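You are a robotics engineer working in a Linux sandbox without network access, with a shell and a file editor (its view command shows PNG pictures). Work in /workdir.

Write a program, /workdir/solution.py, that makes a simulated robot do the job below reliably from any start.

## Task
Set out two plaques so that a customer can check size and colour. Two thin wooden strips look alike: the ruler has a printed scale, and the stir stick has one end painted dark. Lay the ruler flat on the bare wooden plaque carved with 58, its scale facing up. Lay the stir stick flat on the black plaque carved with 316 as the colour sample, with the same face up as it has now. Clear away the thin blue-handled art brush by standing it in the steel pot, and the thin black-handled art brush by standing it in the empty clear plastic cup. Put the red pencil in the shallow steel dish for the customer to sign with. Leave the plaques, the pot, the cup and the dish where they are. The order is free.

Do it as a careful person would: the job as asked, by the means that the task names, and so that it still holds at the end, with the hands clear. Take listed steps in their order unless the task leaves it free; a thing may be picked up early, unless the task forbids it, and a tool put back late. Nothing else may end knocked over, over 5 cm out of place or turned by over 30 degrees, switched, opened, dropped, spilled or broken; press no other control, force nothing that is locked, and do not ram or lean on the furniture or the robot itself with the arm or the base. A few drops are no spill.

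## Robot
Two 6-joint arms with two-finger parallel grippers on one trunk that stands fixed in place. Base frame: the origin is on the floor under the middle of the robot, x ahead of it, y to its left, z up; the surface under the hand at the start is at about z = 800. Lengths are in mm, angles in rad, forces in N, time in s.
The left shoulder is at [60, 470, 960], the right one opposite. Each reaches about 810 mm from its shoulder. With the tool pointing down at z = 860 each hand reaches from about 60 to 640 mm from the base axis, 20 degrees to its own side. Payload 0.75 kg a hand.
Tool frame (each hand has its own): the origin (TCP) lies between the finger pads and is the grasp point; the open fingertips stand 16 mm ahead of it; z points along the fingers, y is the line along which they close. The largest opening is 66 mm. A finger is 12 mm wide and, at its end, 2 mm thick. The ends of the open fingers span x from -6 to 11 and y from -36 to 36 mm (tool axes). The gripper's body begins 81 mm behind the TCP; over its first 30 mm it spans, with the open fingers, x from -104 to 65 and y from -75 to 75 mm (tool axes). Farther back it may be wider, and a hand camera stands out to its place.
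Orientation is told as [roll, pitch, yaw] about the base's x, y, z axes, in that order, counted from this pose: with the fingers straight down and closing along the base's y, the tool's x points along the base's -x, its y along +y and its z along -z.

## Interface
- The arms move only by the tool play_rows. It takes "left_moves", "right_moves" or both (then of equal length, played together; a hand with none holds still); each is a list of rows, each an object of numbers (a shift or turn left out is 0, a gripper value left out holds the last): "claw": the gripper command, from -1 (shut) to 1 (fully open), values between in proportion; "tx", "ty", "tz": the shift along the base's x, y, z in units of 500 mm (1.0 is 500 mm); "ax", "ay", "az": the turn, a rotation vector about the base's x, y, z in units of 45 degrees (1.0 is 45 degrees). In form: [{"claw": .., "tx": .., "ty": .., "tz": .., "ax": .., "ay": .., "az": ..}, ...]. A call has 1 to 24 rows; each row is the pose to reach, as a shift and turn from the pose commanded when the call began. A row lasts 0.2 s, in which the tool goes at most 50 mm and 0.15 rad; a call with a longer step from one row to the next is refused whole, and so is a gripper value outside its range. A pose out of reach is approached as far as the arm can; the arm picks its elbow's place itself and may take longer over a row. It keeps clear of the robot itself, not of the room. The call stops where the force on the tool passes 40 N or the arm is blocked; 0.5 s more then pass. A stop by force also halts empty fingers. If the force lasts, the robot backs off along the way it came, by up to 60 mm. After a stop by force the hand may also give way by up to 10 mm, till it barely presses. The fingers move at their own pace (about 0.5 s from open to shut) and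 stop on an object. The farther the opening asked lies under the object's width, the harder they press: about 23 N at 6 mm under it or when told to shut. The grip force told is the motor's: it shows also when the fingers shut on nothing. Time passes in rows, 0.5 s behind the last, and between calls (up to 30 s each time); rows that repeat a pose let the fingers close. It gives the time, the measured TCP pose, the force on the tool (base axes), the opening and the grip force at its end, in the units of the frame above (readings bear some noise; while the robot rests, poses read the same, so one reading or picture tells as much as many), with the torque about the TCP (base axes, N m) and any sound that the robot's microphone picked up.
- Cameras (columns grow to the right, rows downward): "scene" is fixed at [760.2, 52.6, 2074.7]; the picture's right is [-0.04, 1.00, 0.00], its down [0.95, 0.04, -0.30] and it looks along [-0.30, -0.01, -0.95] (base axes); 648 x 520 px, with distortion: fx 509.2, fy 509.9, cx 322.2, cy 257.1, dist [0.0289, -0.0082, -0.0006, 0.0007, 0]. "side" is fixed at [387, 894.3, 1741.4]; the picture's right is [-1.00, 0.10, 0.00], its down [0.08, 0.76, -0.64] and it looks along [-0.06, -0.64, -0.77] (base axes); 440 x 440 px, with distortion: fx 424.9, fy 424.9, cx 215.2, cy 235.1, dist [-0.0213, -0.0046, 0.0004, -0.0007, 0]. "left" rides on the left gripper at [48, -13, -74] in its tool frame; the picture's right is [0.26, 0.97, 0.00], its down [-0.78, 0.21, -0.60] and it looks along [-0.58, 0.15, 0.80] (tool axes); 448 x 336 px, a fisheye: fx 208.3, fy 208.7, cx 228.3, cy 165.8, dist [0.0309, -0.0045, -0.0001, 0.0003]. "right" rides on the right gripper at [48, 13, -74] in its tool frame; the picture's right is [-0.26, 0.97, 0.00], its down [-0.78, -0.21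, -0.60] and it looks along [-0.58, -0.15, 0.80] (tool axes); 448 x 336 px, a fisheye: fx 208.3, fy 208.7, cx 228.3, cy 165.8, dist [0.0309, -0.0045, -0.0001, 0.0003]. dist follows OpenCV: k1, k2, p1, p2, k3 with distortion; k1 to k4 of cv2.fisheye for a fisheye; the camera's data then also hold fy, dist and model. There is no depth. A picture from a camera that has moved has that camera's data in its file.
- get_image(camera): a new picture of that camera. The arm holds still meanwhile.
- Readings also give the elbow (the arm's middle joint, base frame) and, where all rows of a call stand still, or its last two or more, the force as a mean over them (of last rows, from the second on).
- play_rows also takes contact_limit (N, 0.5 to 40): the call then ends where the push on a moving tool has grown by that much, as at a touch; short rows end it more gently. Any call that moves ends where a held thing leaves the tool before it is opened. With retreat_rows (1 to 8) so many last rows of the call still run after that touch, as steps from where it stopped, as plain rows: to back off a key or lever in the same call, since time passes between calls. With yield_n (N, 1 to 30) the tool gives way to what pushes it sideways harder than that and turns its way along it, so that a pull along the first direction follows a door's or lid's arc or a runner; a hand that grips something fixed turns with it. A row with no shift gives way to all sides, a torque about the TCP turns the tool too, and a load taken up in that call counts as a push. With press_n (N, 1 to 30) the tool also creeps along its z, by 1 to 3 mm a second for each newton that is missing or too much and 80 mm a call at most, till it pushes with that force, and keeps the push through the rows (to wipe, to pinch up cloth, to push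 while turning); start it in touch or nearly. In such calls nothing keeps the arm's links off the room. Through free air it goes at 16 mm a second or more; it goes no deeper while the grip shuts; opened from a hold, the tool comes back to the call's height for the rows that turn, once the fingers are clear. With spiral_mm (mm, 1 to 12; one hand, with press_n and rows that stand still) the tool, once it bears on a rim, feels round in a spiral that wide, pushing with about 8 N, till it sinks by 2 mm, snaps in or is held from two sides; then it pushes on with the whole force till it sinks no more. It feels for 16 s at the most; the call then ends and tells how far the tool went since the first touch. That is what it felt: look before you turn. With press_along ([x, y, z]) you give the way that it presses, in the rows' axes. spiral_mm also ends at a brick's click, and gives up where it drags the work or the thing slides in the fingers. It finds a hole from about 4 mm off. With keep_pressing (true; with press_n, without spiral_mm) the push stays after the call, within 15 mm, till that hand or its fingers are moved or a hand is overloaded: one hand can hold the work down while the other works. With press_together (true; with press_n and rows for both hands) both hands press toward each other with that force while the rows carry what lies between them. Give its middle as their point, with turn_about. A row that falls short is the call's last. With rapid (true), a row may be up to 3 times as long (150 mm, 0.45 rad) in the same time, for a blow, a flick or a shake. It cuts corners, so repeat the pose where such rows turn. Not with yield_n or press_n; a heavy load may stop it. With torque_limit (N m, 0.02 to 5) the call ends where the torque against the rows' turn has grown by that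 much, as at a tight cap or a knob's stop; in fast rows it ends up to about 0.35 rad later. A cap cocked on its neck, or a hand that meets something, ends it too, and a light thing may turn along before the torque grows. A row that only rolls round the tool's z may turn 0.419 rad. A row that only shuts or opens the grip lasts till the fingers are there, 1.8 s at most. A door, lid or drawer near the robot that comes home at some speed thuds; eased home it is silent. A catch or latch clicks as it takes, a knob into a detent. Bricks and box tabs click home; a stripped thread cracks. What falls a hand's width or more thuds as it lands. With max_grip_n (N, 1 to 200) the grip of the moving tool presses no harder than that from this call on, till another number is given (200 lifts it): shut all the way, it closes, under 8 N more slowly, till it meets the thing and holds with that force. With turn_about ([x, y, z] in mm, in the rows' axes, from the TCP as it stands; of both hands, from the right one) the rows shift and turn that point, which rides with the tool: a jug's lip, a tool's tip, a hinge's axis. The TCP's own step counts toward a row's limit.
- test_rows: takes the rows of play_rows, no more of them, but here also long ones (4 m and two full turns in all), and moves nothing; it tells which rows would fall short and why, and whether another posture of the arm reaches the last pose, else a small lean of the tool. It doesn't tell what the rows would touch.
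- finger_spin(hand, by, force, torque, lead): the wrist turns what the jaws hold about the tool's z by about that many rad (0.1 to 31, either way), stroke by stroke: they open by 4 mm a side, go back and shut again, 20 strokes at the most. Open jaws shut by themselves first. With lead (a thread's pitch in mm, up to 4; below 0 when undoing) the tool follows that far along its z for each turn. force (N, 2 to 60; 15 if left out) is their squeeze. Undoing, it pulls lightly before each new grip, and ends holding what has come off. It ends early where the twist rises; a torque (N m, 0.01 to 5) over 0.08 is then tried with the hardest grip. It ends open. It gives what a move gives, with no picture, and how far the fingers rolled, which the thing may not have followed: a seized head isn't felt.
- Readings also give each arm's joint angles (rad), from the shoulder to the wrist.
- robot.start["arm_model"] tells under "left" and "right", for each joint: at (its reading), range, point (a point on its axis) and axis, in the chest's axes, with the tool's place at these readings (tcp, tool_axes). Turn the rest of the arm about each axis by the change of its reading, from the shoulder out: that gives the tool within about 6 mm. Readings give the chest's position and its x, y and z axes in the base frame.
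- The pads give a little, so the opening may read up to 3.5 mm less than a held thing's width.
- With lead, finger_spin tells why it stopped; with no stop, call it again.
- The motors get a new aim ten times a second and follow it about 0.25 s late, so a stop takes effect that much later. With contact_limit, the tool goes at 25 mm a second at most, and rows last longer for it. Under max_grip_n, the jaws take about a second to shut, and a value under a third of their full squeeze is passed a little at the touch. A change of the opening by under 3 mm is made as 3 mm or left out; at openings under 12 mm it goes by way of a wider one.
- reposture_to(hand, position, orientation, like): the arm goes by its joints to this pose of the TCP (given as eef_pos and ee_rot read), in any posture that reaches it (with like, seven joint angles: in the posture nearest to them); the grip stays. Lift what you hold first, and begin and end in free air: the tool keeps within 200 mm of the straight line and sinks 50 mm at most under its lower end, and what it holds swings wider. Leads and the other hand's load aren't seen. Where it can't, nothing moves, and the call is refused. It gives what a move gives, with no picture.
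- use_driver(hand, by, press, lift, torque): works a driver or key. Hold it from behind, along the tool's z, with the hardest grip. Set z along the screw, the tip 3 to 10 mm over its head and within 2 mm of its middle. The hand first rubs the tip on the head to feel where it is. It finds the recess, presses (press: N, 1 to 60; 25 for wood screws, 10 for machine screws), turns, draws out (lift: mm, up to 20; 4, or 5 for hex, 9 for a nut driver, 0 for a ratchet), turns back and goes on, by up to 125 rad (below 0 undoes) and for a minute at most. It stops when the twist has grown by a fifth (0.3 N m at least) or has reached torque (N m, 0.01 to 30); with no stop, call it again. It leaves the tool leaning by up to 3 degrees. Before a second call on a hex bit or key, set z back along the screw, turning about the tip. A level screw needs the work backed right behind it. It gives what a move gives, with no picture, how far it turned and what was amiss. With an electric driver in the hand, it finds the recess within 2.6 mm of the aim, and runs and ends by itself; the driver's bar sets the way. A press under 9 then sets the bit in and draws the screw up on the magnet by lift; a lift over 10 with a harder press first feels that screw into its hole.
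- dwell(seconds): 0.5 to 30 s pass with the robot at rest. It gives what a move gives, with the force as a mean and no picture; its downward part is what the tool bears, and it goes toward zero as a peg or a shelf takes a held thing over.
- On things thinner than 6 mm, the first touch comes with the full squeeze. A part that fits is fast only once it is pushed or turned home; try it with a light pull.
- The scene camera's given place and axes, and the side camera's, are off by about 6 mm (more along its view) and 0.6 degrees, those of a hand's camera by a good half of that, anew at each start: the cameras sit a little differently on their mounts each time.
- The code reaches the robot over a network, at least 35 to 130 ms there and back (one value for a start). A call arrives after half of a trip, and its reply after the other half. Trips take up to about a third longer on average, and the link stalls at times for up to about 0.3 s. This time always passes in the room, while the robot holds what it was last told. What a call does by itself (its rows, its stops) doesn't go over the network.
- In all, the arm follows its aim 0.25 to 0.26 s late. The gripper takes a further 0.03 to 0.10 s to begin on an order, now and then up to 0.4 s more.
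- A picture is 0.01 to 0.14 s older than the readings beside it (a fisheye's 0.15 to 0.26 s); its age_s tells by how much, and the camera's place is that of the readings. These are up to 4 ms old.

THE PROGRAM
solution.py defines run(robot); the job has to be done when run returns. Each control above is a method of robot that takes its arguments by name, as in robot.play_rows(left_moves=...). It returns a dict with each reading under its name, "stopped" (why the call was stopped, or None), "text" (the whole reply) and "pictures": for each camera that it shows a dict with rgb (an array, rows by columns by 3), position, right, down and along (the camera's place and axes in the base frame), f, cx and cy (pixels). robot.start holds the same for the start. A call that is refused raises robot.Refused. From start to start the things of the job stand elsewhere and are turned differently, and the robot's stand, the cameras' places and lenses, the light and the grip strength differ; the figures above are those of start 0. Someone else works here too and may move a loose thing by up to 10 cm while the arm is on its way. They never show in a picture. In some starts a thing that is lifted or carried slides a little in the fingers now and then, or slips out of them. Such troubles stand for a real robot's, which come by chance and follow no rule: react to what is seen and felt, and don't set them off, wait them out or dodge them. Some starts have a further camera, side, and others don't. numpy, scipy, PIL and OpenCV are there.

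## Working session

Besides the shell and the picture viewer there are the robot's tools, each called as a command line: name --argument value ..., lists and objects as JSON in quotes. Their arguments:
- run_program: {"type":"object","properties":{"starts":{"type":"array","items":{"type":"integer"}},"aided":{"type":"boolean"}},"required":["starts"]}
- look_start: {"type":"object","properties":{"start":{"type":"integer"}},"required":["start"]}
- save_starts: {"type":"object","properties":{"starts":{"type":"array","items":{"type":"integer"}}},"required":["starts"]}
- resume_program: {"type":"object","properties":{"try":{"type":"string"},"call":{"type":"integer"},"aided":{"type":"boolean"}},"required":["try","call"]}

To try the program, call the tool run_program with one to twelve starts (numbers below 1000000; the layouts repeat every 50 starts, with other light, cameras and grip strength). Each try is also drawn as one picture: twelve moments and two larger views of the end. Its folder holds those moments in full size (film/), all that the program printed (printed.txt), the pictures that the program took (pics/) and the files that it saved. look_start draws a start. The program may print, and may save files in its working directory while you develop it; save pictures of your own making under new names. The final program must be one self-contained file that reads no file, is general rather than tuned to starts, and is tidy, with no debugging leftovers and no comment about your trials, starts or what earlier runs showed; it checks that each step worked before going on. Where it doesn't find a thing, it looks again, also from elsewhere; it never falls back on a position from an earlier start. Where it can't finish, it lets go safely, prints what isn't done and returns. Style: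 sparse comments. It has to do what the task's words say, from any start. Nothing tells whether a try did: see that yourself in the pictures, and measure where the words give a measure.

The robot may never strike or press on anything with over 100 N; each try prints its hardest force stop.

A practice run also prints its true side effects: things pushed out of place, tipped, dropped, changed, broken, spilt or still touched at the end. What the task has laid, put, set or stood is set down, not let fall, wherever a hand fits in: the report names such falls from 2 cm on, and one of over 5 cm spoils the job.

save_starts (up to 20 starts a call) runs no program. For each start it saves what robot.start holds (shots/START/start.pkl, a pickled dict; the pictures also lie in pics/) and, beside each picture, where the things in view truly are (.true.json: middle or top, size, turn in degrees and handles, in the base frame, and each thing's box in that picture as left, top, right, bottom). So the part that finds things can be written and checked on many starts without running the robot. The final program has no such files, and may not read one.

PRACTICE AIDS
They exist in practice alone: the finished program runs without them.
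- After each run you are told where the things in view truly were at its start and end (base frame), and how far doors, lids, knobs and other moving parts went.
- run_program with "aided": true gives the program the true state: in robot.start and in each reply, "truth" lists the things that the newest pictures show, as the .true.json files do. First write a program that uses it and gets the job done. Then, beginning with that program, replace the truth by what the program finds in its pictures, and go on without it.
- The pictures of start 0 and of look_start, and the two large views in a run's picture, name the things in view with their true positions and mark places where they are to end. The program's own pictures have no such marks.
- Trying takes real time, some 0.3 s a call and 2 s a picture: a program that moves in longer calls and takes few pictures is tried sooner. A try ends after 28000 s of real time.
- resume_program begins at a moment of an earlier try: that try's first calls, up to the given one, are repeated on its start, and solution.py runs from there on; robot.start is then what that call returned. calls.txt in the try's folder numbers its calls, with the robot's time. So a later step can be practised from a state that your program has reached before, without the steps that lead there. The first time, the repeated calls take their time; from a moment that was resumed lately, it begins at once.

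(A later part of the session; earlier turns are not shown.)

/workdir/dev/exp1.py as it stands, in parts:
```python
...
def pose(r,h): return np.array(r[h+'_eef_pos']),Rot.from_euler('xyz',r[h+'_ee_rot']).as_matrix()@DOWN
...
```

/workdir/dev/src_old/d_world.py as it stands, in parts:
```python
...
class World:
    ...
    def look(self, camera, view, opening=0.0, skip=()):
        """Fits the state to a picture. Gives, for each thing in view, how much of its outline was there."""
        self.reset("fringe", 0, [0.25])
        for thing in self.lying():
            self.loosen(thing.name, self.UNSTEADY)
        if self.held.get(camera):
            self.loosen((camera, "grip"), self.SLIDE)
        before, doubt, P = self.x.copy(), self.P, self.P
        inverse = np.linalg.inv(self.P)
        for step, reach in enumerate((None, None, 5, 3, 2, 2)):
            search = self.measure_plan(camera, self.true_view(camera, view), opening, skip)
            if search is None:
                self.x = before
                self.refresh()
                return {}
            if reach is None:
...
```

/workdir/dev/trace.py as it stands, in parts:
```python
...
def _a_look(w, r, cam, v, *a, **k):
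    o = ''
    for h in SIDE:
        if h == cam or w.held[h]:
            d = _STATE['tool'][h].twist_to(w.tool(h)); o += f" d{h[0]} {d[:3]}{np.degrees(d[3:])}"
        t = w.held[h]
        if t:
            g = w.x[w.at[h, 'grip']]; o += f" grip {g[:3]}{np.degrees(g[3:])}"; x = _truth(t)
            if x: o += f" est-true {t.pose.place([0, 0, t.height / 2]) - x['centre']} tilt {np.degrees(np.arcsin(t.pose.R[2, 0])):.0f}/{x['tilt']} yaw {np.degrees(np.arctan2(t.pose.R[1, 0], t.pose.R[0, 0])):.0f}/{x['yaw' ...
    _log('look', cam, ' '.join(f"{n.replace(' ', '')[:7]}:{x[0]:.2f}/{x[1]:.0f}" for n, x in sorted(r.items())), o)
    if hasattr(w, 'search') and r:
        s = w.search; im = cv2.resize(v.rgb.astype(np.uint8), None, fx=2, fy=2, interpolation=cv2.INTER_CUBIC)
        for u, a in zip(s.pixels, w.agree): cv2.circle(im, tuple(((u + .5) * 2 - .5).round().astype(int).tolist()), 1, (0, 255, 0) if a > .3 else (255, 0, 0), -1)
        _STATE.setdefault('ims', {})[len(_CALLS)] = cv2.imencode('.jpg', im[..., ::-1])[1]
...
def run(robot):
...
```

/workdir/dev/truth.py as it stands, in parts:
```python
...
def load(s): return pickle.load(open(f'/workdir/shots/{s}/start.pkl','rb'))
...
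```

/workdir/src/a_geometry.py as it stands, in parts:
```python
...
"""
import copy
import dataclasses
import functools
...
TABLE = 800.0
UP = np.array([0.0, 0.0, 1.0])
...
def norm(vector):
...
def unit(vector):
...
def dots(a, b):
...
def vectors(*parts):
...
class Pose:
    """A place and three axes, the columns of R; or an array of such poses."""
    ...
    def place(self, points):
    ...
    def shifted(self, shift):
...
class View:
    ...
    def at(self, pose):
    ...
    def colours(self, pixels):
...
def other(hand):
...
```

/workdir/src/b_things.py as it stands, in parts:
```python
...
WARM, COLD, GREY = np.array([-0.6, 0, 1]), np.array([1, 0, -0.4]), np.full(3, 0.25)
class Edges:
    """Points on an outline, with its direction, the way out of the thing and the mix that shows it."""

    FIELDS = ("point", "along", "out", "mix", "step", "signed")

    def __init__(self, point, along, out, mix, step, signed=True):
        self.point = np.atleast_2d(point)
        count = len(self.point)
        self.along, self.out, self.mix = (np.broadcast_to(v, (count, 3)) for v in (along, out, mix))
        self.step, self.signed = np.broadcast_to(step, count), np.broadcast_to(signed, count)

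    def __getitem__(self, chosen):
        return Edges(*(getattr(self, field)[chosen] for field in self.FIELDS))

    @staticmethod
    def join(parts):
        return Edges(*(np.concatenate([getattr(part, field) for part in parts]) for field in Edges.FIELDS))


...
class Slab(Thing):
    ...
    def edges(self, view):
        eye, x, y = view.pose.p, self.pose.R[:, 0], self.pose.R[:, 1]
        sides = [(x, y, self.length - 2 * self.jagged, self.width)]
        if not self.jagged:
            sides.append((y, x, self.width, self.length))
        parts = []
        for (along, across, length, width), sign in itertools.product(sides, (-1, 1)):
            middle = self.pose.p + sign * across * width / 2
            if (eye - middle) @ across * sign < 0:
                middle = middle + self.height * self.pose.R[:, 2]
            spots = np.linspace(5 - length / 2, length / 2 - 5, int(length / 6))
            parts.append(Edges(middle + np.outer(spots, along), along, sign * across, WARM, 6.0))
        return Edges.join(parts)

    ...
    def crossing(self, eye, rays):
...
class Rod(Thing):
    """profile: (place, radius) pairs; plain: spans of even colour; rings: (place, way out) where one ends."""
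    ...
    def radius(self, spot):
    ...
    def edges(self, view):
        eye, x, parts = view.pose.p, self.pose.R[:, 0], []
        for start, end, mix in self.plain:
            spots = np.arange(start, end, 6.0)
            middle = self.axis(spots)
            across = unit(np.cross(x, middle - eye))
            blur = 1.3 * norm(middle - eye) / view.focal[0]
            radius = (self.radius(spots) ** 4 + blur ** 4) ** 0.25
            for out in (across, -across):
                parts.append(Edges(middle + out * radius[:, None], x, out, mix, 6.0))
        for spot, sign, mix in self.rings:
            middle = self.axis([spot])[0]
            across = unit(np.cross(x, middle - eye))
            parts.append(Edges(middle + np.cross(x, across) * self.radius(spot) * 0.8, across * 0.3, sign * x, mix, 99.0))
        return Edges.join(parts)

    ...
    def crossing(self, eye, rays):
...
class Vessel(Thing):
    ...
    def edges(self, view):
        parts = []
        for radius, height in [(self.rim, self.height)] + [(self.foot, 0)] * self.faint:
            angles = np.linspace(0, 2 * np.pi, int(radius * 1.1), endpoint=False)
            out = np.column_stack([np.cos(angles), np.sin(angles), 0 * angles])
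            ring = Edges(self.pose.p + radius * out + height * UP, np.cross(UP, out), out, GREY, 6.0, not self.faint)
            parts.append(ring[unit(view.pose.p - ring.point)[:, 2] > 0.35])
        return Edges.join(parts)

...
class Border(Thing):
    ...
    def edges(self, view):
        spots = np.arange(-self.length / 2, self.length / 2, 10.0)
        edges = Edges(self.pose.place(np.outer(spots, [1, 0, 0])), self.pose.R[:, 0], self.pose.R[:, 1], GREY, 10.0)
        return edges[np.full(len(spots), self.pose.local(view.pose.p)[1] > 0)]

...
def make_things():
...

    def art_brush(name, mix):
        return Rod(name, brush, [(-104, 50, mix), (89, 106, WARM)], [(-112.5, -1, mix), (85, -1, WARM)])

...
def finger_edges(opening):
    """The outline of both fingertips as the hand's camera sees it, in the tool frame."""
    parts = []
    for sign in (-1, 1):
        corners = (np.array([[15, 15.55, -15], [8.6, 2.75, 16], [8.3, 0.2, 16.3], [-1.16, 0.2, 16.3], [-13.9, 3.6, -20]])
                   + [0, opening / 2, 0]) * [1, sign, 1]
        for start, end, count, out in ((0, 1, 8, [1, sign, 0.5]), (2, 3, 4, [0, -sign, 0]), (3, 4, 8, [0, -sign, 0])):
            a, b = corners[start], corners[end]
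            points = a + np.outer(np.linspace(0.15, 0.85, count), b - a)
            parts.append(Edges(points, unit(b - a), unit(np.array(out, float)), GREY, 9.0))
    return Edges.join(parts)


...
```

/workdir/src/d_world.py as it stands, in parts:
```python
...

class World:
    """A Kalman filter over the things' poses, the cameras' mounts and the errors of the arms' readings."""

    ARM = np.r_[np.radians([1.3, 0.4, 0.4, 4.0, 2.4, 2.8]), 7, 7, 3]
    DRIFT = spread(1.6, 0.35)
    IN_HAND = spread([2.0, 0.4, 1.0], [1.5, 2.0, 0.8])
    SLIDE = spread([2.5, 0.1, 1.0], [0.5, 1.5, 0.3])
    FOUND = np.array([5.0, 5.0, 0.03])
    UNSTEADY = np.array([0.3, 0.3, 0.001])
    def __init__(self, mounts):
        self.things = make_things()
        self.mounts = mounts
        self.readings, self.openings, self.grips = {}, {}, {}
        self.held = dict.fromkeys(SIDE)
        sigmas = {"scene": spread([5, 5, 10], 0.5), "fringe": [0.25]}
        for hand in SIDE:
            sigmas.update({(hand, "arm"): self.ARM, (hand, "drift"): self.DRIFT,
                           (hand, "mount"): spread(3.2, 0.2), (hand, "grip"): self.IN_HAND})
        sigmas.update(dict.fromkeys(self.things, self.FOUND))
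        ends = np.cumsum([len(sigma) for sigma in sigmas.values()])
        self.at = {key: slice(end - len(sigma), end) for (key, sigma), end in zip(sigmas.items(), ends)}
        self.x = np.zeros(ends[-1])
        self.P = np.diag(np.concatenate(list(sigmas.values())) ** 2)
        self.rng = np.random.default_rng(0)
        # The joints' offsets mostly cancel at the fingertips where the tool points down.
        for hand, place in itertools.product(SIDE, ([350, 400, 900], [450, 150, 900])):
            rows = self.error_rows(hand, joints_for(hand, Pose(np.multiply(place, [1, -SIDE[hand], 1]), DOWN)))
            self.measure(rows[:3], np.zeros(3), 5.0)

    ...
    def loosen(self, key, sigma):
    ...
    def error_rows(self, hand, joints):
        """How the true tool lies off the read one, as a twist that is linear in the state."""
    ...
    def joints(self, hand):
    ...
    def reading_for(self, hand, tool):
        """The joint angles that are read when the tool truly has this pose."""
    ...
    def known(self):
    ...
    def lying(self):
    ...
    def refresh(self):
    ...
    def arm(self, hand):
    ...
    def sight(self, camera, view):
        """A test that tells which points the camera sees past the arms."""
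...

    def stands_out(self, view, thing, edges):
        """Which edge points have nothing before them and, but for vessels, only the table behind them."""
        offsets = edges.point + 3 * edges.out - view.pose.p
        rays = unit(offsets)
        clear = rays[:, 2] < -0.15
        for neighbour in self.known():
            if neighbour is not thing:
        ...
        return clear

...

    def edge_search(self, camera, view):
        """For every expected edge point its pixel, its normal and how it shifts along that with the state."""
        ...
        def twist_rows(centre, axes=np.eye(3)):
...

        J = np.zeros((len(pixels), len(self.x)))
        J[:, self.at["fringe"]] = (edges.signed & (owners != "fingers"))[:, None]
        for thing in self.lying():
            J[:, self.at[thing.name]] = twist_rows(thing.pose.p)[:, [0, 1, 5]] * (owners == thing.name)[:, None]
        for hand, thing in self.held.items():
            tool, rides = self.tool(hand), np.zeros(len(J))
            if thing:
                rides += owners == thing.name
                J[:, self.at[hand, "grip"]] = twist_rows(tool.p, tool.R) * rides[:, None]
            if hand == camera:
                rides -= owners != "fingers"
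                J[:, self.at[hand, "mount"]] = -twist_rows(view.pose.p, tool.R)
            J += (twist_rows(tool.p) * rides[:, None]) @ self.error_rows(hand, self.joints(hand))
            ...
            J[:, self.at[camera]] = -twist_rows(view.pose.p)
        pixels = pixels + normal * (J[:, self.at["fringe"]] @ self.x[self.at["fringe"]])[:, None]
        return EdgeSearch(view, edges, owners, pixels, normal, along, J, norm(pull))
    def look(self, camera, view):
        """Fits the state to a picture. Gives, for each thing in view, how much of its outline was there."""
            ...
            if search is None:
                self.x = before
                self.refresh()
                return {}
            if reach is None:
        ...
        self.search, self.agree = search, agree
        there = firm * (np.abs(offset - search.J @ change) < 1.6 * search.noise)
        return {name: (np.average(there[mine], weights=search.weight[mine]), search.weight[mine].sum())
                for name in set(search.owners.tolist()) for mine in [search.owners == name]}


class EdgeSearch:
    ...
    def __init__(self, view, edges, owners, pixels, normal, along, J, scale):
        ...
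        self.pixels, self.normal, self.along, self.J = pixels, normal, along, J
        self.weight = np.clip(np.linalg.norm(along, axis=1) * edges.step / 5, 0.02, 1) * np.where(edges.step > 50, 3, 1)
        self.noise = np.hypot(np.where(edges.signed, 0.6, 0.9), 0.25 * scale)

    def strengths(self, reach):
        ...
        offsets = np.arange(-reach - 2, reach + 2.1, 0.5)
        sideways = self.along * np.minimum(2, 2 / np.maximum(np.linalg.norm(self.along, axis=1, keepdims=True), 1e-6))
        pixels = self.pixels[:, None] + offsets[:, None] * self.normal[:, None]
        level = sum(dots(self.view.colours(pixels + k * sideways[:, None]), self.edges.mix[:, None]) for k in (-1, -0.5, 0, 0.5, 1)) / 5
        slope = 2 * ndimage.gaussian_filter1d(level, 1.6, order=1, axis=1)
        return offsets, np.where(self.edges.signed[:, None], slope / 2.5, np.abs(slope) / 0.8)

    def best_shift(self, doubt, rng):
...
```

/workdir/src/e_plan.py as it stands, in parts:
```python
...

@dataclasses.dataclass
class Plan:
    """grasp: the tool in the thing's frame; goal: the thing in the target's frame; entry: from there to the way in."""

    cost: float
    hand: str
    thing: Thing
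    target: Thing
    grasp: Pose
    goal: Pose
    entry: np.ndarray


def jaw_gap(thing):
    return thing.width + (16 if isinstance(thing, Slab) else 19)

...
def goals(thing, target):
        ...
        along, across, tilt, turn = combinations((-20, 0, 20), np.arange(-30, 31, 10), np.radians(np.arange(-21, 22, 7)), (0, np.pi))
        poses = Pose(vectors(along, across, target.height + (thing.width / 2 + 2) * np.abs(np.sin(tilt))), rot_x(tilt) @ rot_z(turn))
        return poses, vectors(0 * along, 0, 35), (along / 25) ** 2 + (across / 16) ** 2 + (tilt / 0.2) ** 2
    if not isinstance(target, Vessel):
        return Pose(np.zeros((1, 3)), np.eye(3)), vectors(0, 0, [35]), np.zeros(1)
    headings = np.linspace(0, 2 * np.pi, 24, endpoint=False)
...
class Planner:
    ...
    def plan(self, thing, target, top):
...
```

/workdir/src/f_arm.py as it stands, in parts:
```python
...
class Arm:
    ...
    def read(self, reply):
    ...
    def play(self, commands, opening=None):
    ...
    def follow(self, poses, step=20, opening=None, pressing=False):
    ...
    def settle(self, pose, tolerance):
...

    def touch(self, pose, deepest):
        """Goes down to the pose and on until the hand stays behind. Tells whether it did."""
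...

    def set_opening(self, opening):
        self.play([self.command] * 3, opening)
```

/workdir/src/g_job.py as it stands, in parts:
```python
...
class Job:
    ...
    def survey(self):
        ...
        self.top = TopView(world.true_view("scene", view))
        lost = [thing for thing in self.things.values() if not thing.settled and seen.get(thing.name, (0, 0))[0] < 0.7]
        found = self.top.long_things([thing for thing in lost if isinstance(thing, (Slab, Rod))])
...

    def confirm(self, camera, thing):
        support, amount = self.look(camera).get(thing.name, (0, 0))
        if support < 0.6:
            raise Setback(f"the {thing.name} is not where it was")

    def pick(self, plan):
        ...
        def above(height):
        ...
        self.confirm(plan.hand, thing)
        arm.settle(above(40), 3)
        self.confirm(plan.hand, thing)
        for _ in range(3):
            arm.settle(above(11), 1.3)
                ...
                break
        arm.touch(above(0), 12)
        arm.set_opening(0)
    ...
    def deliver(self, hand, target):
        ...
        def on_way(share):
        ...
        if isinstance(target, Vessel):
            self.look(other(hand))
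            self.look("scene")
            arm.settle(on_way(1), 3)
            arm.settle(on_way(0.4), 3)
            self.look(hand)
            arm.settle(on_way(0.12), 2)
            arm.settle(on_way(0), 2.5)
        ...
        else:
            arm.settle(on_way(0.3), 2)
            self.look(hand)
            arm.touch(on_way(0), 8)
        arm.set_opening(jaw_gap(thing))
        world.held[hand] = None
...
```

View /workdir/view/h.png

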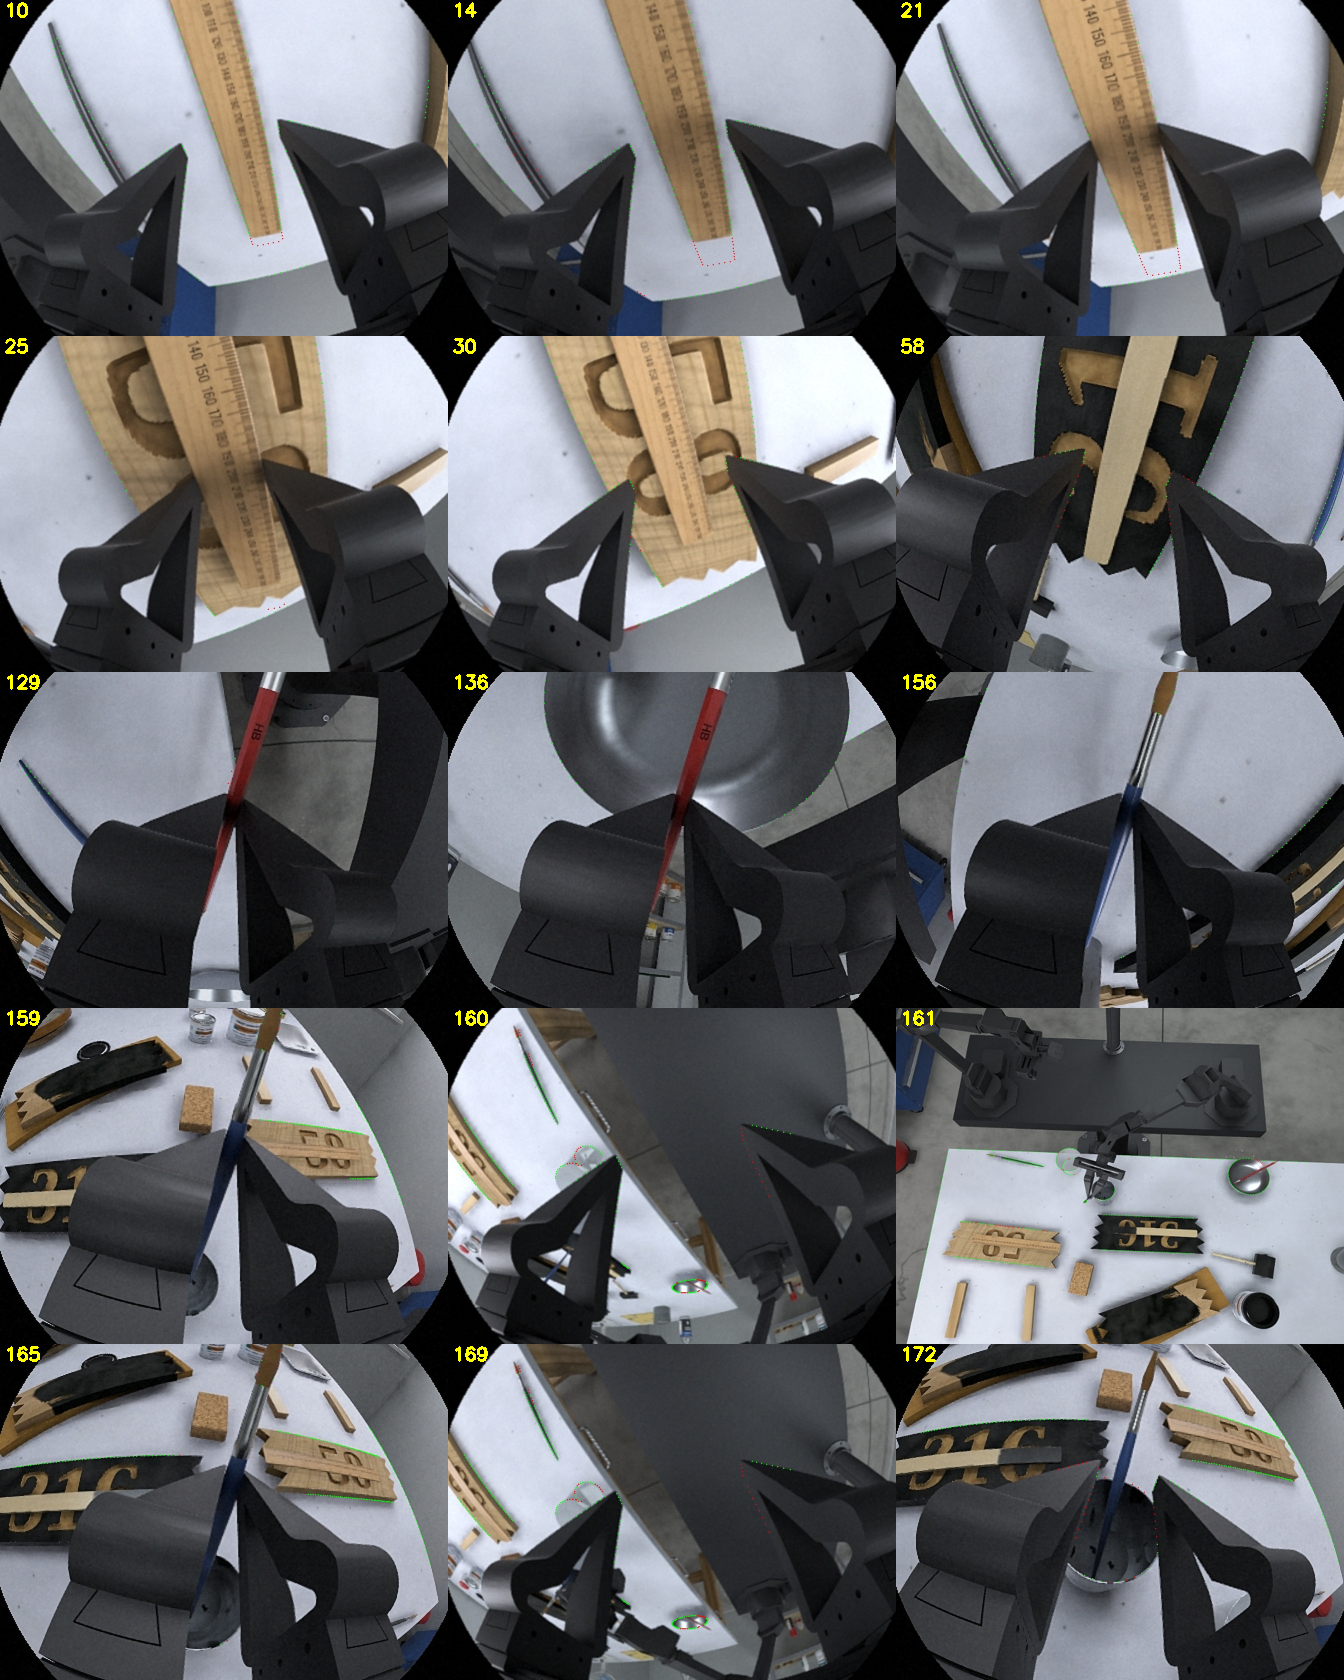

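```bash
cd /workdir; python - <<'E'
s=open('src/b_things.py').read()
s=s.replace('''    """Points on an outline, with its direction, the way out of the thing and the mix that shows it."""

    FIELDS = ("point", "along", "out", "mix", "step", "signed")

    def __init__(self, point, along, out, mix, step, signed=True):
        self.point = np.atleast_2d(point)
        count = len(self.point)
        self.along, self.out, self.mix = (np.broadcast_to(v, (count, 3)) for v in (along, out, mix))
        self.step, self.signed = np.broadcast_to(step, count), np.broadcast_to(signed, count)
''','''    """Points on an outline, with its direction, the way out of the thing and the mix that shows it.

    An edge is a SIDE or an END against the table, a MARK within the thing, FAINT or against ANY ground.
    """

    FIELDS = ("point", "along", "out", "mix", "kind")
    SIDE, END, MARK, FAINT, ANY = range(5)

    def __init__(self, point, along, out, mix, kind=SIDE):
        count = len(point)
        self.point, self.along, self.out, self.mix = (np.broadcast_to(v, (count, 3)) for v in (point, along, out, mix))
        self.kind = np.broadcast_to(kind, count).copy()
''')
s=s.replace('''        sides = [(x, y, self.length - 2 * self.jagged, self.width)]
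        if not self.jagged:
            sides.append((y, x, self.width, self.length))
        parts = []
        for (along, across, length, width), sign in itertools.product(sides, (-1, 1)):''','''        sides = [(x, y, self.length - 2 * self.jagged, self.width, Edges.SIDE)]
        if not self.jagged:
            sides.append((y, x, self.width, self.length, Edges.END))
        parts = []
        for (along, across, length, width, kind), sign in itertools.product(sides, (-1, 1)):''')
s=s.replace("along, sign * across, WARM, 6.0))","along, sign * across, WARM, kind))")
s=s.replace("x, out, mix, 6.0))","x, out, mix))")
s=s.replace('''            parts.append(Edges(middle + np.cross(x, across) * self.radius(spot) * 0.8, across * 0.3, sign * x, mix, 99.0))''','''            points = middle + np.outer([-0.35, 0, 0.35], across) * self.radius(spot) + np.cross(x, across) * self.radius(spot) * 0.85
            parts.append(Edges(points, across * 0.2, sign * x, mix, Edges.END if spot == self.spots[0] else Edges.MARK))''')
s=s.replace("out, GREY, 6.0, not self.faint)","out, GREY, Edges.FAINT if self.faint else Edges.SIDE)")
s=s.replace("np.arange(-self.length / 2, self.length / 2, 10.0)","np.arange(-self.length / 2, self.length / 2, 9.0)")
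s=s.replace("self.pose.R[:, 1], GREY, 10.0)","self.pose.R[:, 1], GREY)")
s=s.replace("unit(np.array(out, float)), GREY, 9.0))","unit(np.array(out, float)), GREY))")
s=s.replace("[(-104, 50, mix), (89, 106, WARM)]","[(-104, 50, mix), (57, 82, GREY), (89, 106, WARM)]")
s=s.replace('''    def art_brush(name, mix):
        return Rod(name, brush, [(-104, 50, mix), (57, 82, GREY), (89, 106, WARM)]''','''    def art_brush(name, mix):
        return Rod(name, brush, [(-104, 50, mix), (89, 106, WARM)]''')
open('src/b_things.py','w').write(s)

s=open('src/d_world.py').read()
a=s.index('    def stands_out'); b=s.index('    def edge_search')
s=s[:a]+'''    def standing_out(self, view, thing, edges):
        """The edge points that nothing hides and that stand out from what lies behind them."""
        offsets = edges.point + 3 * edges.out - view.pose.p
        rays = unit(offsets)
        met = np.min([np.where(rays[:, 2] < -0.15, np.inf, 1e6)] + [
            neighbour.crossing(view.pose.p, rays) for neighbour in self.known() if neighbour is not thing], 0)
        plain = np.isinf(met) | (edges.kind == Edges.MARK) | isinstance(thing, Vessel)
        if thing in self.held.values() or thing.floor > TABLE:
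            edges.kind[~plain] = Edges.ANY
            plain[:] = True
        return edges[plain & (met > norm(offsets) - 3)]

    def expected(self, camera, view):
        """The edge points that the picture should show, and whose they are."""
        sees, parts, owners = self.sight(camera, view), [], []
        for thing in self.known():
            if not thing.settled and not (thing in self.held.values() and thing is not self.held.get(camera)):
                edges = thing.edges(view)
                parts.append(self.standing_out(view, thing, edges[sees(edges.point)]))
                owners += [thing.name] * len(parts[-1].point)
        if camera in SIDE and not self.held[camera] and self.openings[camera] > 15:
            tool, tips = self.tool(camera), finger_edges(self.openings[camera])
            parts.append(Edges(tool.place(tips.point), tips.along @ tool.R.T, tips.out @ tool.R.T, tips.mix))
            owners += ["fingers"] * len(tips.point)
        return (Edges.join(parts), np.array(owners)) if owners else (None, None)

'''+s[b:]
a=s.index('        J = np.zeros((len(pixels), len(self.x)))'); b=s.index('        pixels = pixels + normal')
s=s[:a]+'''        J = np.zeros((len(pixels), len(self.x)))
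        J[:, self.at["fringe"]] = ((edges.kind <= Edges.END) & (owners != "fingers"))[:, None]
        for thing in self.lying():
            J[:, self.at[thing.name]] = twist_rows(thing.pose.p)[:, [0, 1, 5]] * (owners == thing.name)[:, None]
        if camera in SIDE:
            tool, held = self.tool(camera), owners == getattr(self.held[camera], "name", "")
            J -= (twist_rows(tool.p) * ~(held | (owners == "fingers"))[:, None]) @ self.error_rows(camera, self.joints(camera))
            J[:, self.at[camera, "grip"]] = twist_rows(tool.p, tool.R) * held[:, None]
            J[:, self.at[camera, "mount"]] = -twist_rows(view.pose.p, tool.R)
        else:
            J[:, self.at[camera]] = -twist_rows(view.pose.p)
'''+s[b:]
s=s.replace('''        for hand in SIDE:
            self.loosen((hand, "grip"), self.SLIDE * bool(self.held[hand]))
''','''        if self.held.get(camera):
            self.loosen((camera, "grip"), self.SLIDE)
''')
s=s.replace('''        there = firm * (np.abs(offset - search.J @ change) < 1.6 * search.noise)
        return {name: (np.average(there[mine], weights=search.weight[mine]), search.weight[mine].sum())
                for name in set(search.owners.tolist()) for mine in [search.owners == name]}
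''','''        there = firm * (np.abs(offset - search.J @ change) < np.where(search.across, 2.5, 1.6) * search.noise)
        parts = {"all": search.owners != "fingers"}
        for name in self.things:
            parts[name], parts[name, "ends"] = search.owners == name, (search.owners == name) & search.across
        return {key: Match(there[part] @ search.weight[part], search.weight[part].sum()) for key, part in parts.items()}
''')
s=s.replace('''                self.x = before
                self.refresh()
                return {}''','''                self.x = before
                self.refresh()
                return collections.defaultdict(Match)''')
s=s.replace('''class World:''','''@dataclasses.dataclass
class Match:
    """How much of an outline was found in a picture, and how much of it should have been in view."""

    found: float = 0.0
    expected: float = 0.0

    def confirms(self, share, least):
        return self.expected >= least and self.found >= share * self.expected

    def refutes(self, share, least):
        return self.expected >= least and self.found < share * self.expected


class World:''')
s=s.replace('''        self.weight = np.clip(np.linalg.norm(along, axis=1) * edges.step / 5, 0.02, 1) * np.where(edges.step > 50, 3, 1)
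        self.noise = np.hypot(np.where(edges.signed, 0.6, 0.9), 0.25 * scale)
''','''        self.across = (edges.kind == Edges.END) | (edges.kind == Edges.MARK)
        self.weight = np.where(self.across, 1, np.clip(1.3 * norm(along), 0.02, 1))
        self.noise = np.hypot(np.where(edges.kind >= Edges.FAINT, 0.9, 0.6), 0.25 * scale)
''')
s=s.replace('''        level = sum(dots(self.view.colours(pixels + k * sideways[:, None]), self.edges.mix[:, None]) for k in (-1, -0.5, 0, 0.5, 1)) / 5
        slope = 2 * ndimage.gaussian_filter1d(level, 1.6, order=1, axis=1)
        return offsets, np.where(self.edges.signed[:, None], slope / 2.5, np.abs(slope) / 0.8)
''','''        colours = sum(self.view.colours(pixels + k * sideways[:, None]) for k in (-1, -0.5, 0, 0.5, 1)) / 5
        slopes = 2 * ndimage.gaussian_filter1d(colours, 1.6, order=1, axis=1)
        slope, kind = dots(slopes, self.edges.mix[:, None]), self.edges.kind[:, None]
        return offsets, np.select([kind == Edges.ANY, kind == Edges.FAINT, kind == Edges.SIDE],
                                  [norm(slopes) / 5, np.abs(slope) / 0.8, slope / 2.5], slope / 4)
''')
s=s.replace("np.linalg.norm(self.along, axis=1, keepdims=True)","norm(self.along)[:, None]")
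open('src/d_world.py','w').write(s)

s=open('src/a_geometry.py').read()
s=s.replace("import copy\n","import collections\nimport copy\n")
open('src/a_geometry.py','w').write(s)

s=open('src/f_arm.py').read()
a=s.index('    def touch'); b=s.index('    def set_opening')
s=s[:a]+'''    def touch(self, pose):
        """Goes down to the pose and on until the hand stays behind, then takes the push off again."""
        for depth in (1.5, 3.5, 6, 9):
            self.follow([pose.shifted(-depth * UP)], step=6, pressing=True)
            if self.tool.p[2] - pose.p[2] + depth > 2.2:
                break
        self.way = np.zeros(6)
        self.aim = self.world.reading_for(self.hand, Pose([*pose.p[:2], self.tool.p[2] + 1], pose.R))
        self.play([self.aim + self.sag] * 2)

'''+s[b:]
open('src/f_arm.py','w').write(s)

s=open('src/e_plan.py').read()
s=s.replace("target.height + (thing.width / 2 + 2) * np.abs(np.sin(tilt))","target.height + 2.5 + (thing.width / 2 + 7) * np.abs(np.sin(tilt))")
s=s.replace("return Pose(np.zeros((1, 3)), np.eye(3)), vectors(0, 0, [35])","return Pose([[0, 0, 2]], np.eye(3)), vectors(0, 0, [35])")
open('src/e_plan.py','w').write(s)

s=open('src/g_job.py').read()
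s=s.replace("seen.get(thing.name, (0, 0))[0] < 0.7]","not self.is_there(seen, thing, 0.7)]")
s=s.replace('''    def confirm(self, camera, thing):
        support, amount = self.look(camera).get(thing.name, (0, 0))
        if support < 0.6:
''','''    def is_there(self, seen, thing, share=0.6):
        return seen[thing.name].confirms(share, 8) and not seen[thing.name, "ends"].refutes(0.4, 3)

    def confirm(self, camera, thing):
        self.world.loosen(thing.name, [2, 2, 0.005])
        if not self.is_there(self.look(camera), thing):
''')
s=s.replace('''        arm.settle(above(40), 3)
        self.confirm(plan.hand, thing)
''','''        arm.settle(above(35), 4)
''')
s=s.replace("arm.touch(above(0), 12)","arm.touch(above(0))")
s=s.replace('''            self.look(other(hand))
            self.look("scene")''','''            self.look("scene")''')
s=s.replace('''            self.look(other(hand))
''','')
s=s.replace('''            arm.settle(on_way(0.3), 2)
            self.look(hand)
            arm.touch(on_way(0), 8)
        arm.set_opening(jaw_gap(thing))''','''            arm.settle(on_way(0.4), 3)
            arm.settle(on_way(0), 1.5)
        arm.set_opening(thing.width + (11 if isinstance(thing, Slab) else 20))''')
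open('src/g_job.py','w').write(s)

s=open('dev/trace.py').read()
s=s.replace('''' '.join(f"{n.replace(' ', '')[:7]}:{x[0]:.2f}/{x[1]:.0f}" for n, x in sorted(r.items()))''','''' '.join(f"{(n if isinstance(n, str) else 'e').replace(' ', '')[:7]}:{x.found:.0f}/{x.expected:.0f}" for n, x in r.items() if x.expected)''')
s=s.replace("if h == cam or w.held[h]:","if h == cam:").replace("        if t:\n","        if t and h == cam:\n")
s=s.replace("if hasattr(w, 'search') and r:","if hasattr(w, 'search') and r['all'].expected:")
open('dev/trace.py','w').write(s)
E
cd dev; sed -i 's/^def sup(s).*/def sup(s): return " ".join(f"{str(n if isinstance(n,str) else chr(101))[:7]}:{x.found:.0f}\/{x.expected:.0f}" for n,x in s.items() if x.expected)/' tw.py
cat > replay.py <<'E'
"""Runs the present program against recorded replies for as long as they fit (open loop)."""
import pickle,sys,os,subprocess
subprocess.run([sys.executable,'build.py','trace.py'])
import importlib.util
spec=importlib.util.spec_from_file_location('solution','/workdir/solution.py'); S=importlib.util.module_from_spec(spec); sys.modules['solution']=S; spec.loader.exec_module(S)
st,calls,_=pickle.load(open('/workdir/runs/'+sys.argv[1]+'/calls.pkl','rb'))
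class R:
    start=st; i=0
    class Refused(Exception): pass
    def __getattr__(s,n):
        def f(**k):
            m,kk,r=calls[R.i]
            if m!=n or (n=='get_image' and kk!=k): raise KeyError(f'diverged at {R.i+1}: {n} vs {m}')
            R.i+=1; return r
        return f
os.makedirs('/workdir/runs/replay',exist_ok=True); os.chdir('/workdir/runs/replay'); S.run(R())
E
export OMP_NUM_THREADS=1; python replay.py 005_start0 | tail -3; cut -c1-220 ../runs/replay/log.txt | head -14
```

```text
                                           ^^^^^^^^^^^^^^^^^^^^^^^^^^^^^^^^^^^^^^^^^^^^^^^^^^
KeyError: 'diverged at 10: play_rows vs get_image'

[1]  move l  [ 105.  225. 1100.] err [-2.3  2.9  4.7] [ 0.1  1.1 -0.2] F [2.7, -11.2, 7.5] o 65.9 t 3.0
[2]  move r  [ 105. -225. 1100.] err [-1.9 -1.5  4.3] [-0.2  1.   0.1] F [2.0, 11.0, 7.6] o 65.9 t 6.1
[3] look scene  
[3] look scene all:523/537 ruler:62/62 e:10/10 stirsti:56/56 e:5/5 barepla:55/59 blackpl:58/58 bluebru:35/35 e:6/6 blackbr:34/34 e:6/6 pencil:28/28 e:6/6 pot:23/24 cup:38/44 dish:36/41 nearedg:63/63 sideedg:34/34 
[3] SURVEY ruler [-11. -10.] stir st [ -9. -10.] bare pl [-11. -14.] black p [-9. -8.] blue br [ -9. -11.] black b [-10.  -8.] pencil [-8. -8.] pot [ -9. -10.] cup [-10. -10.] dish [ -8. -11.]
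[3] PICK ruler>bare plaque right cost 2 spot 0 pitch 0 flip 1 goal [ 0.  10.  27.3]
[5]  move r  [ 426. -379. 1020.] err [-0.4 -3.  -6.1] [-2.1 -0.2  0.4] F [-10.7, -2.0, -2.0] o 49.9 t 15.3
[6] look right all:196/196 ruler:71/71 e:5/5 barepla:29/30 blackbr:56/56 e:6/6 nearedg:28/28 sideedg:12/12  dr [-7.1 -5.7  1.5][ 1.4  1.  -2.9]
[7]  move r  [ 428. -376.  916.] err [-2.9 -3.3  2. ] [ 0.  -0.2 -0.7] F [1.5, -0.9, 6.5] o 49.9 t 17.0
[8] look right all:188/188 ruler:79/79 e:5/5 barepla:22/22 blackbr:53/53 e:3/3 nearedg:22/22 sideedg:13/13  dr [-1.  -0.7  0.2][ 0.2 -0.   0.1]
[9]  move r  [ 428. -376.  851.] err [0.8 2.  3.3] [ 0.1  0.1 -0.2] F [2.1, -0.2, 7.2] o 49.9 t 19.2
[9] Traceback (most recent call last):
  File "/workdir/solution.py", line 1445, in run
    _run(_Proxy(robot))
```

run_program --starts '[1,2,3,4]' --aided true

```text
start 1: the program ran to its end; ended at 189 s after 131 calls; force stops 0; side effects: none; picture: runs/006_start1/film.png
truly, at the start (base frame, mm): ruler middle [392.0, -379.0, 801.0], turned -91.0 degrees; bare plaque middle [625.0, -351.0, 809.0], turned 80.0 degrees; stir stick middle [436.0, 154.0, 802.0], turned -92.0 degrees; black plaque middle [560.0, 160.0, 809.0], turned -90.0 degrees; art brush middle [274.0, 302.0, 805.0], turned 100.0 degrees; brush pot middle [437.0, -78.0, 852.0], turned 82.0 degrees; art brush middle [285.0, -327.0, 805.0], turned -113.0 degrees; mixing cup middle [309.0, -94.0, 843.0], turned 126.0 degrees; pencil middle [306.0, 145.0, 804.0], turned 0.0 degrees; steel parts dish middle [430.0, 591.0, 820.0], turned 45.0 degrees
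truly, at the end (base frame, mm): ruler middle [624.0, -349.0, 821.0], turned -100.0 degrees; bare plaque middle [625.0, -351.0, 809.0], turned 80.0 degrees; stir stick middle [558.0, 164.0, 821.0], turned -90.0 degrees; black plaque middle [560.0, 160.0, 809.0], turned -90.0 degrees; art brush middle [437.0, -104.0, 899.0], turned -89.0 degrees; brush pot middle [437.0, -78.0, 852.0], turned 82.0 degrees; art brush middle [334.0, -126.0, 890.0], turned -54.0 degrees; mixing cup middle [308.0, -93.0, 843.0], turned 126.0 degrees; pencil middle [419.0, 560.0, 832.0], turned 75.0 degrees; steel parts dish middle [430.0, 591.0, 820.0], turned 45.0 degrees

start 2: the program ran to its end; ended at 228 s after 159 calls; force stops 0; side effects: none; picture: runs/006_start2/film.png
truly, at the start (base frame, mm): ruler middle [470.0, -370.0, 801.0], turned -90.0 degrees; bare plaque middle [604.0, -397.0, 809.0], turned 95.0 degrees; stir stick middle [470.0, 140.0, 802.0], turned -90.0 degrees; black plaque middle [610.0, 110.0, 809.0], turned -90.0 degrees; art brush middle [386.0, 316.0, 805.0], turned 80.0 degrees; brush pot middle [500.0, -110.0, 852.0], turned -90.0 degrees; art brush middle [383.0, -545.0, 805.0], turned 105.0 degrees; mixing cup middle [347.0, -189.0, 843.0], turned -9.0 degrees; pencil middle [395.0, -30.0, 804.0], turned -58.0 degrees; steel parts dish middle [439.0, 521.0, 820.0], turned -95.0 degrees; right table drawer middle [510.0, -255.0, 701.0], slid to 0.0 (shut 0.0, open 320.0)
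truly, at the end (base frame, mm): ruler middle [605.0, -401.0, 821.0], turned -84.0 degrees; bare plaque middle [604.0, -397.0, 809.0], turned 95.0 degrees; stir stick middle [607.0, 128.0, 821.0], turned -89.0 degrees; black plaque middle [610.0, 110.0, 809.0], turned -90.0 degrees; art brush middle [526.0, -110.0, 899.0], turned -2.0 degrees; brush pot middle [500.0, -110.0, 852.0], turned -90.0 degrees; art brush middle [307.0, -183.0, 890.0], turned 169.0 degrees; mixing cup middle [348.0, -189.0, 843.0], turned -9.0 degrees; pencil middle [406.0, 518.0, 832.0], turned -1.0 degrees; steel parts dish middle [439.0, 521.0, 820.0], turned -95.0 degrees
truly, parts that move: right table drawer slides from 0 (shut) to 320 (open) mm: 0 at the start, 0 to 0 on the way, 0 at the end; middle table drawer slides from 0 (shut) to 320 (open) mm: 0 at the start, 0 to 0 on the way, 0 at the end

start 3: the program ran to its end; ended at 191 s after 138 calls; force stops 0; side effects: none; picture: runs/006_start3/film.png
truly, at the start (base frame, mm): ruler middle [420.0, -320.0, 801.0], turned -90.0 degrees; bare plaque middle [523.0, -400.0, 809.0], turned -89.0 degrees; stir stick middle [420.0, 190.0, 802.0], turned -90.0 degrees; black plaque middle [560.0, 160.0, 809.0], turned -90.0 degrees; art brush middle [298.0, 327.0, 805.0], turned -50.0 degrees; brush pot middle [450.0, -60.0, 852.0], turned -90.0 degrees; art brush middle [271.0, -353.0, 805.0], turned -72.0 degrees; mixing cup middle [333.0, -169.0, 843.0], turned 104.0 degrees; pencil middle [315.0, -16.0, 804.0], turned 20.0 degrees; steel parts dish middle [355.0, 544.0, 820.0], turned 76.0 degrees
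truly, at the end (base frame, mm): ruler middle [524.0, -409.0, 821.0], turned -89.0 degrees; bare plaque middle [523.0, -400.0, 809.0], turned -89.0 degrees; stir stick middle [550.0, 156.0, 821.0], turned -90.0 degrees; black plaque middle [560.0, 160.0, 809.0], turned -90.0 degrees; art brush middle [450.0, -87.0, 899.0], turned -90.0 degrees; brush pot middle [450.0, -60.0, 852.0], turned -90.0 degrees; art brush middle [343.0, -209.0, 890.0], turned -76.0 degrees; mixing cup middle [333.0, -169.0, 843.0], turned 104.0 degrees; pencil middle [327.0, 517.0, 833.0], turned 46.0 degrees; steel parts dish middle [355.0, 544.0, 820.0], turned 76.0 degrees

start 4: the program ran to its end; ended at 235 s after 170 calls; force stops 0; side effects: none; picture: runs/006_start4/film.png
truly, at the start (base frame, mm): ruler middle [420.0, -370.0, 801.0], turned -90.0 degrees; bare plaque middle [590.0, -432.0, 809.0], turned 101.0 degrees; stir stick middle [444.0, 107.0, 802.0], turned -93.0 degrees; black plaque middle [560.0, 111.0, 809.0], turned -90.0 degrees; art brush middle [279.0, 216.0, 805.0], turned -63.0 degrees; brush pot middle [440.0, -145.0, 852.0], turned -1.0 degrees; art brush middle [298.0, -467.0, 805.0], turned 125.0 degrees; mixing cup middle [286.0, -192.0, 843.0], turned 141.0 degrees; pencil middle [373.0, -1.0, 804.0], turned 63.0 degrees; steel parts dish middle [451.0, 517.0, 820.0], turned -133.0 degrees
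truly, at the end (base frame, mm): ruler middle [589.0, -431.0, 821.0], turned -79.0 degrees; bare plaque middle [590.0, -432.0, 809.0], turned 101.0 degrees; stir stick middle [549.0, 135.0, 821.0], turned -90.0 degrees; black plaque middle [560.0, 111.0, 809.0], turned -90.0 degrees; art brush middle [456.0, -167.0, 899.0], turned -46.0 degrees; brush pot middle [440.0, -145.0, 852.0], turned -1.0 degrees; art brush middle [246.0, -193.0, 891.0], turned -180.0 degrees; mixing cup middle [287.0, -192.0, 843.0], turned 141.0 degrees; pencil middle [422.0, 533.0, 832.0], turned 150.0 degrees; steel parts dish middle [451.0, 517.0, 820.0], turned -133.0 degrees
the ruler is not where it was
the stir stick did not come along
```

```bash
cd /workdir/runs; ls -d 006*
```

```text
006_start1
006_start2
006_start3
006_start4
```

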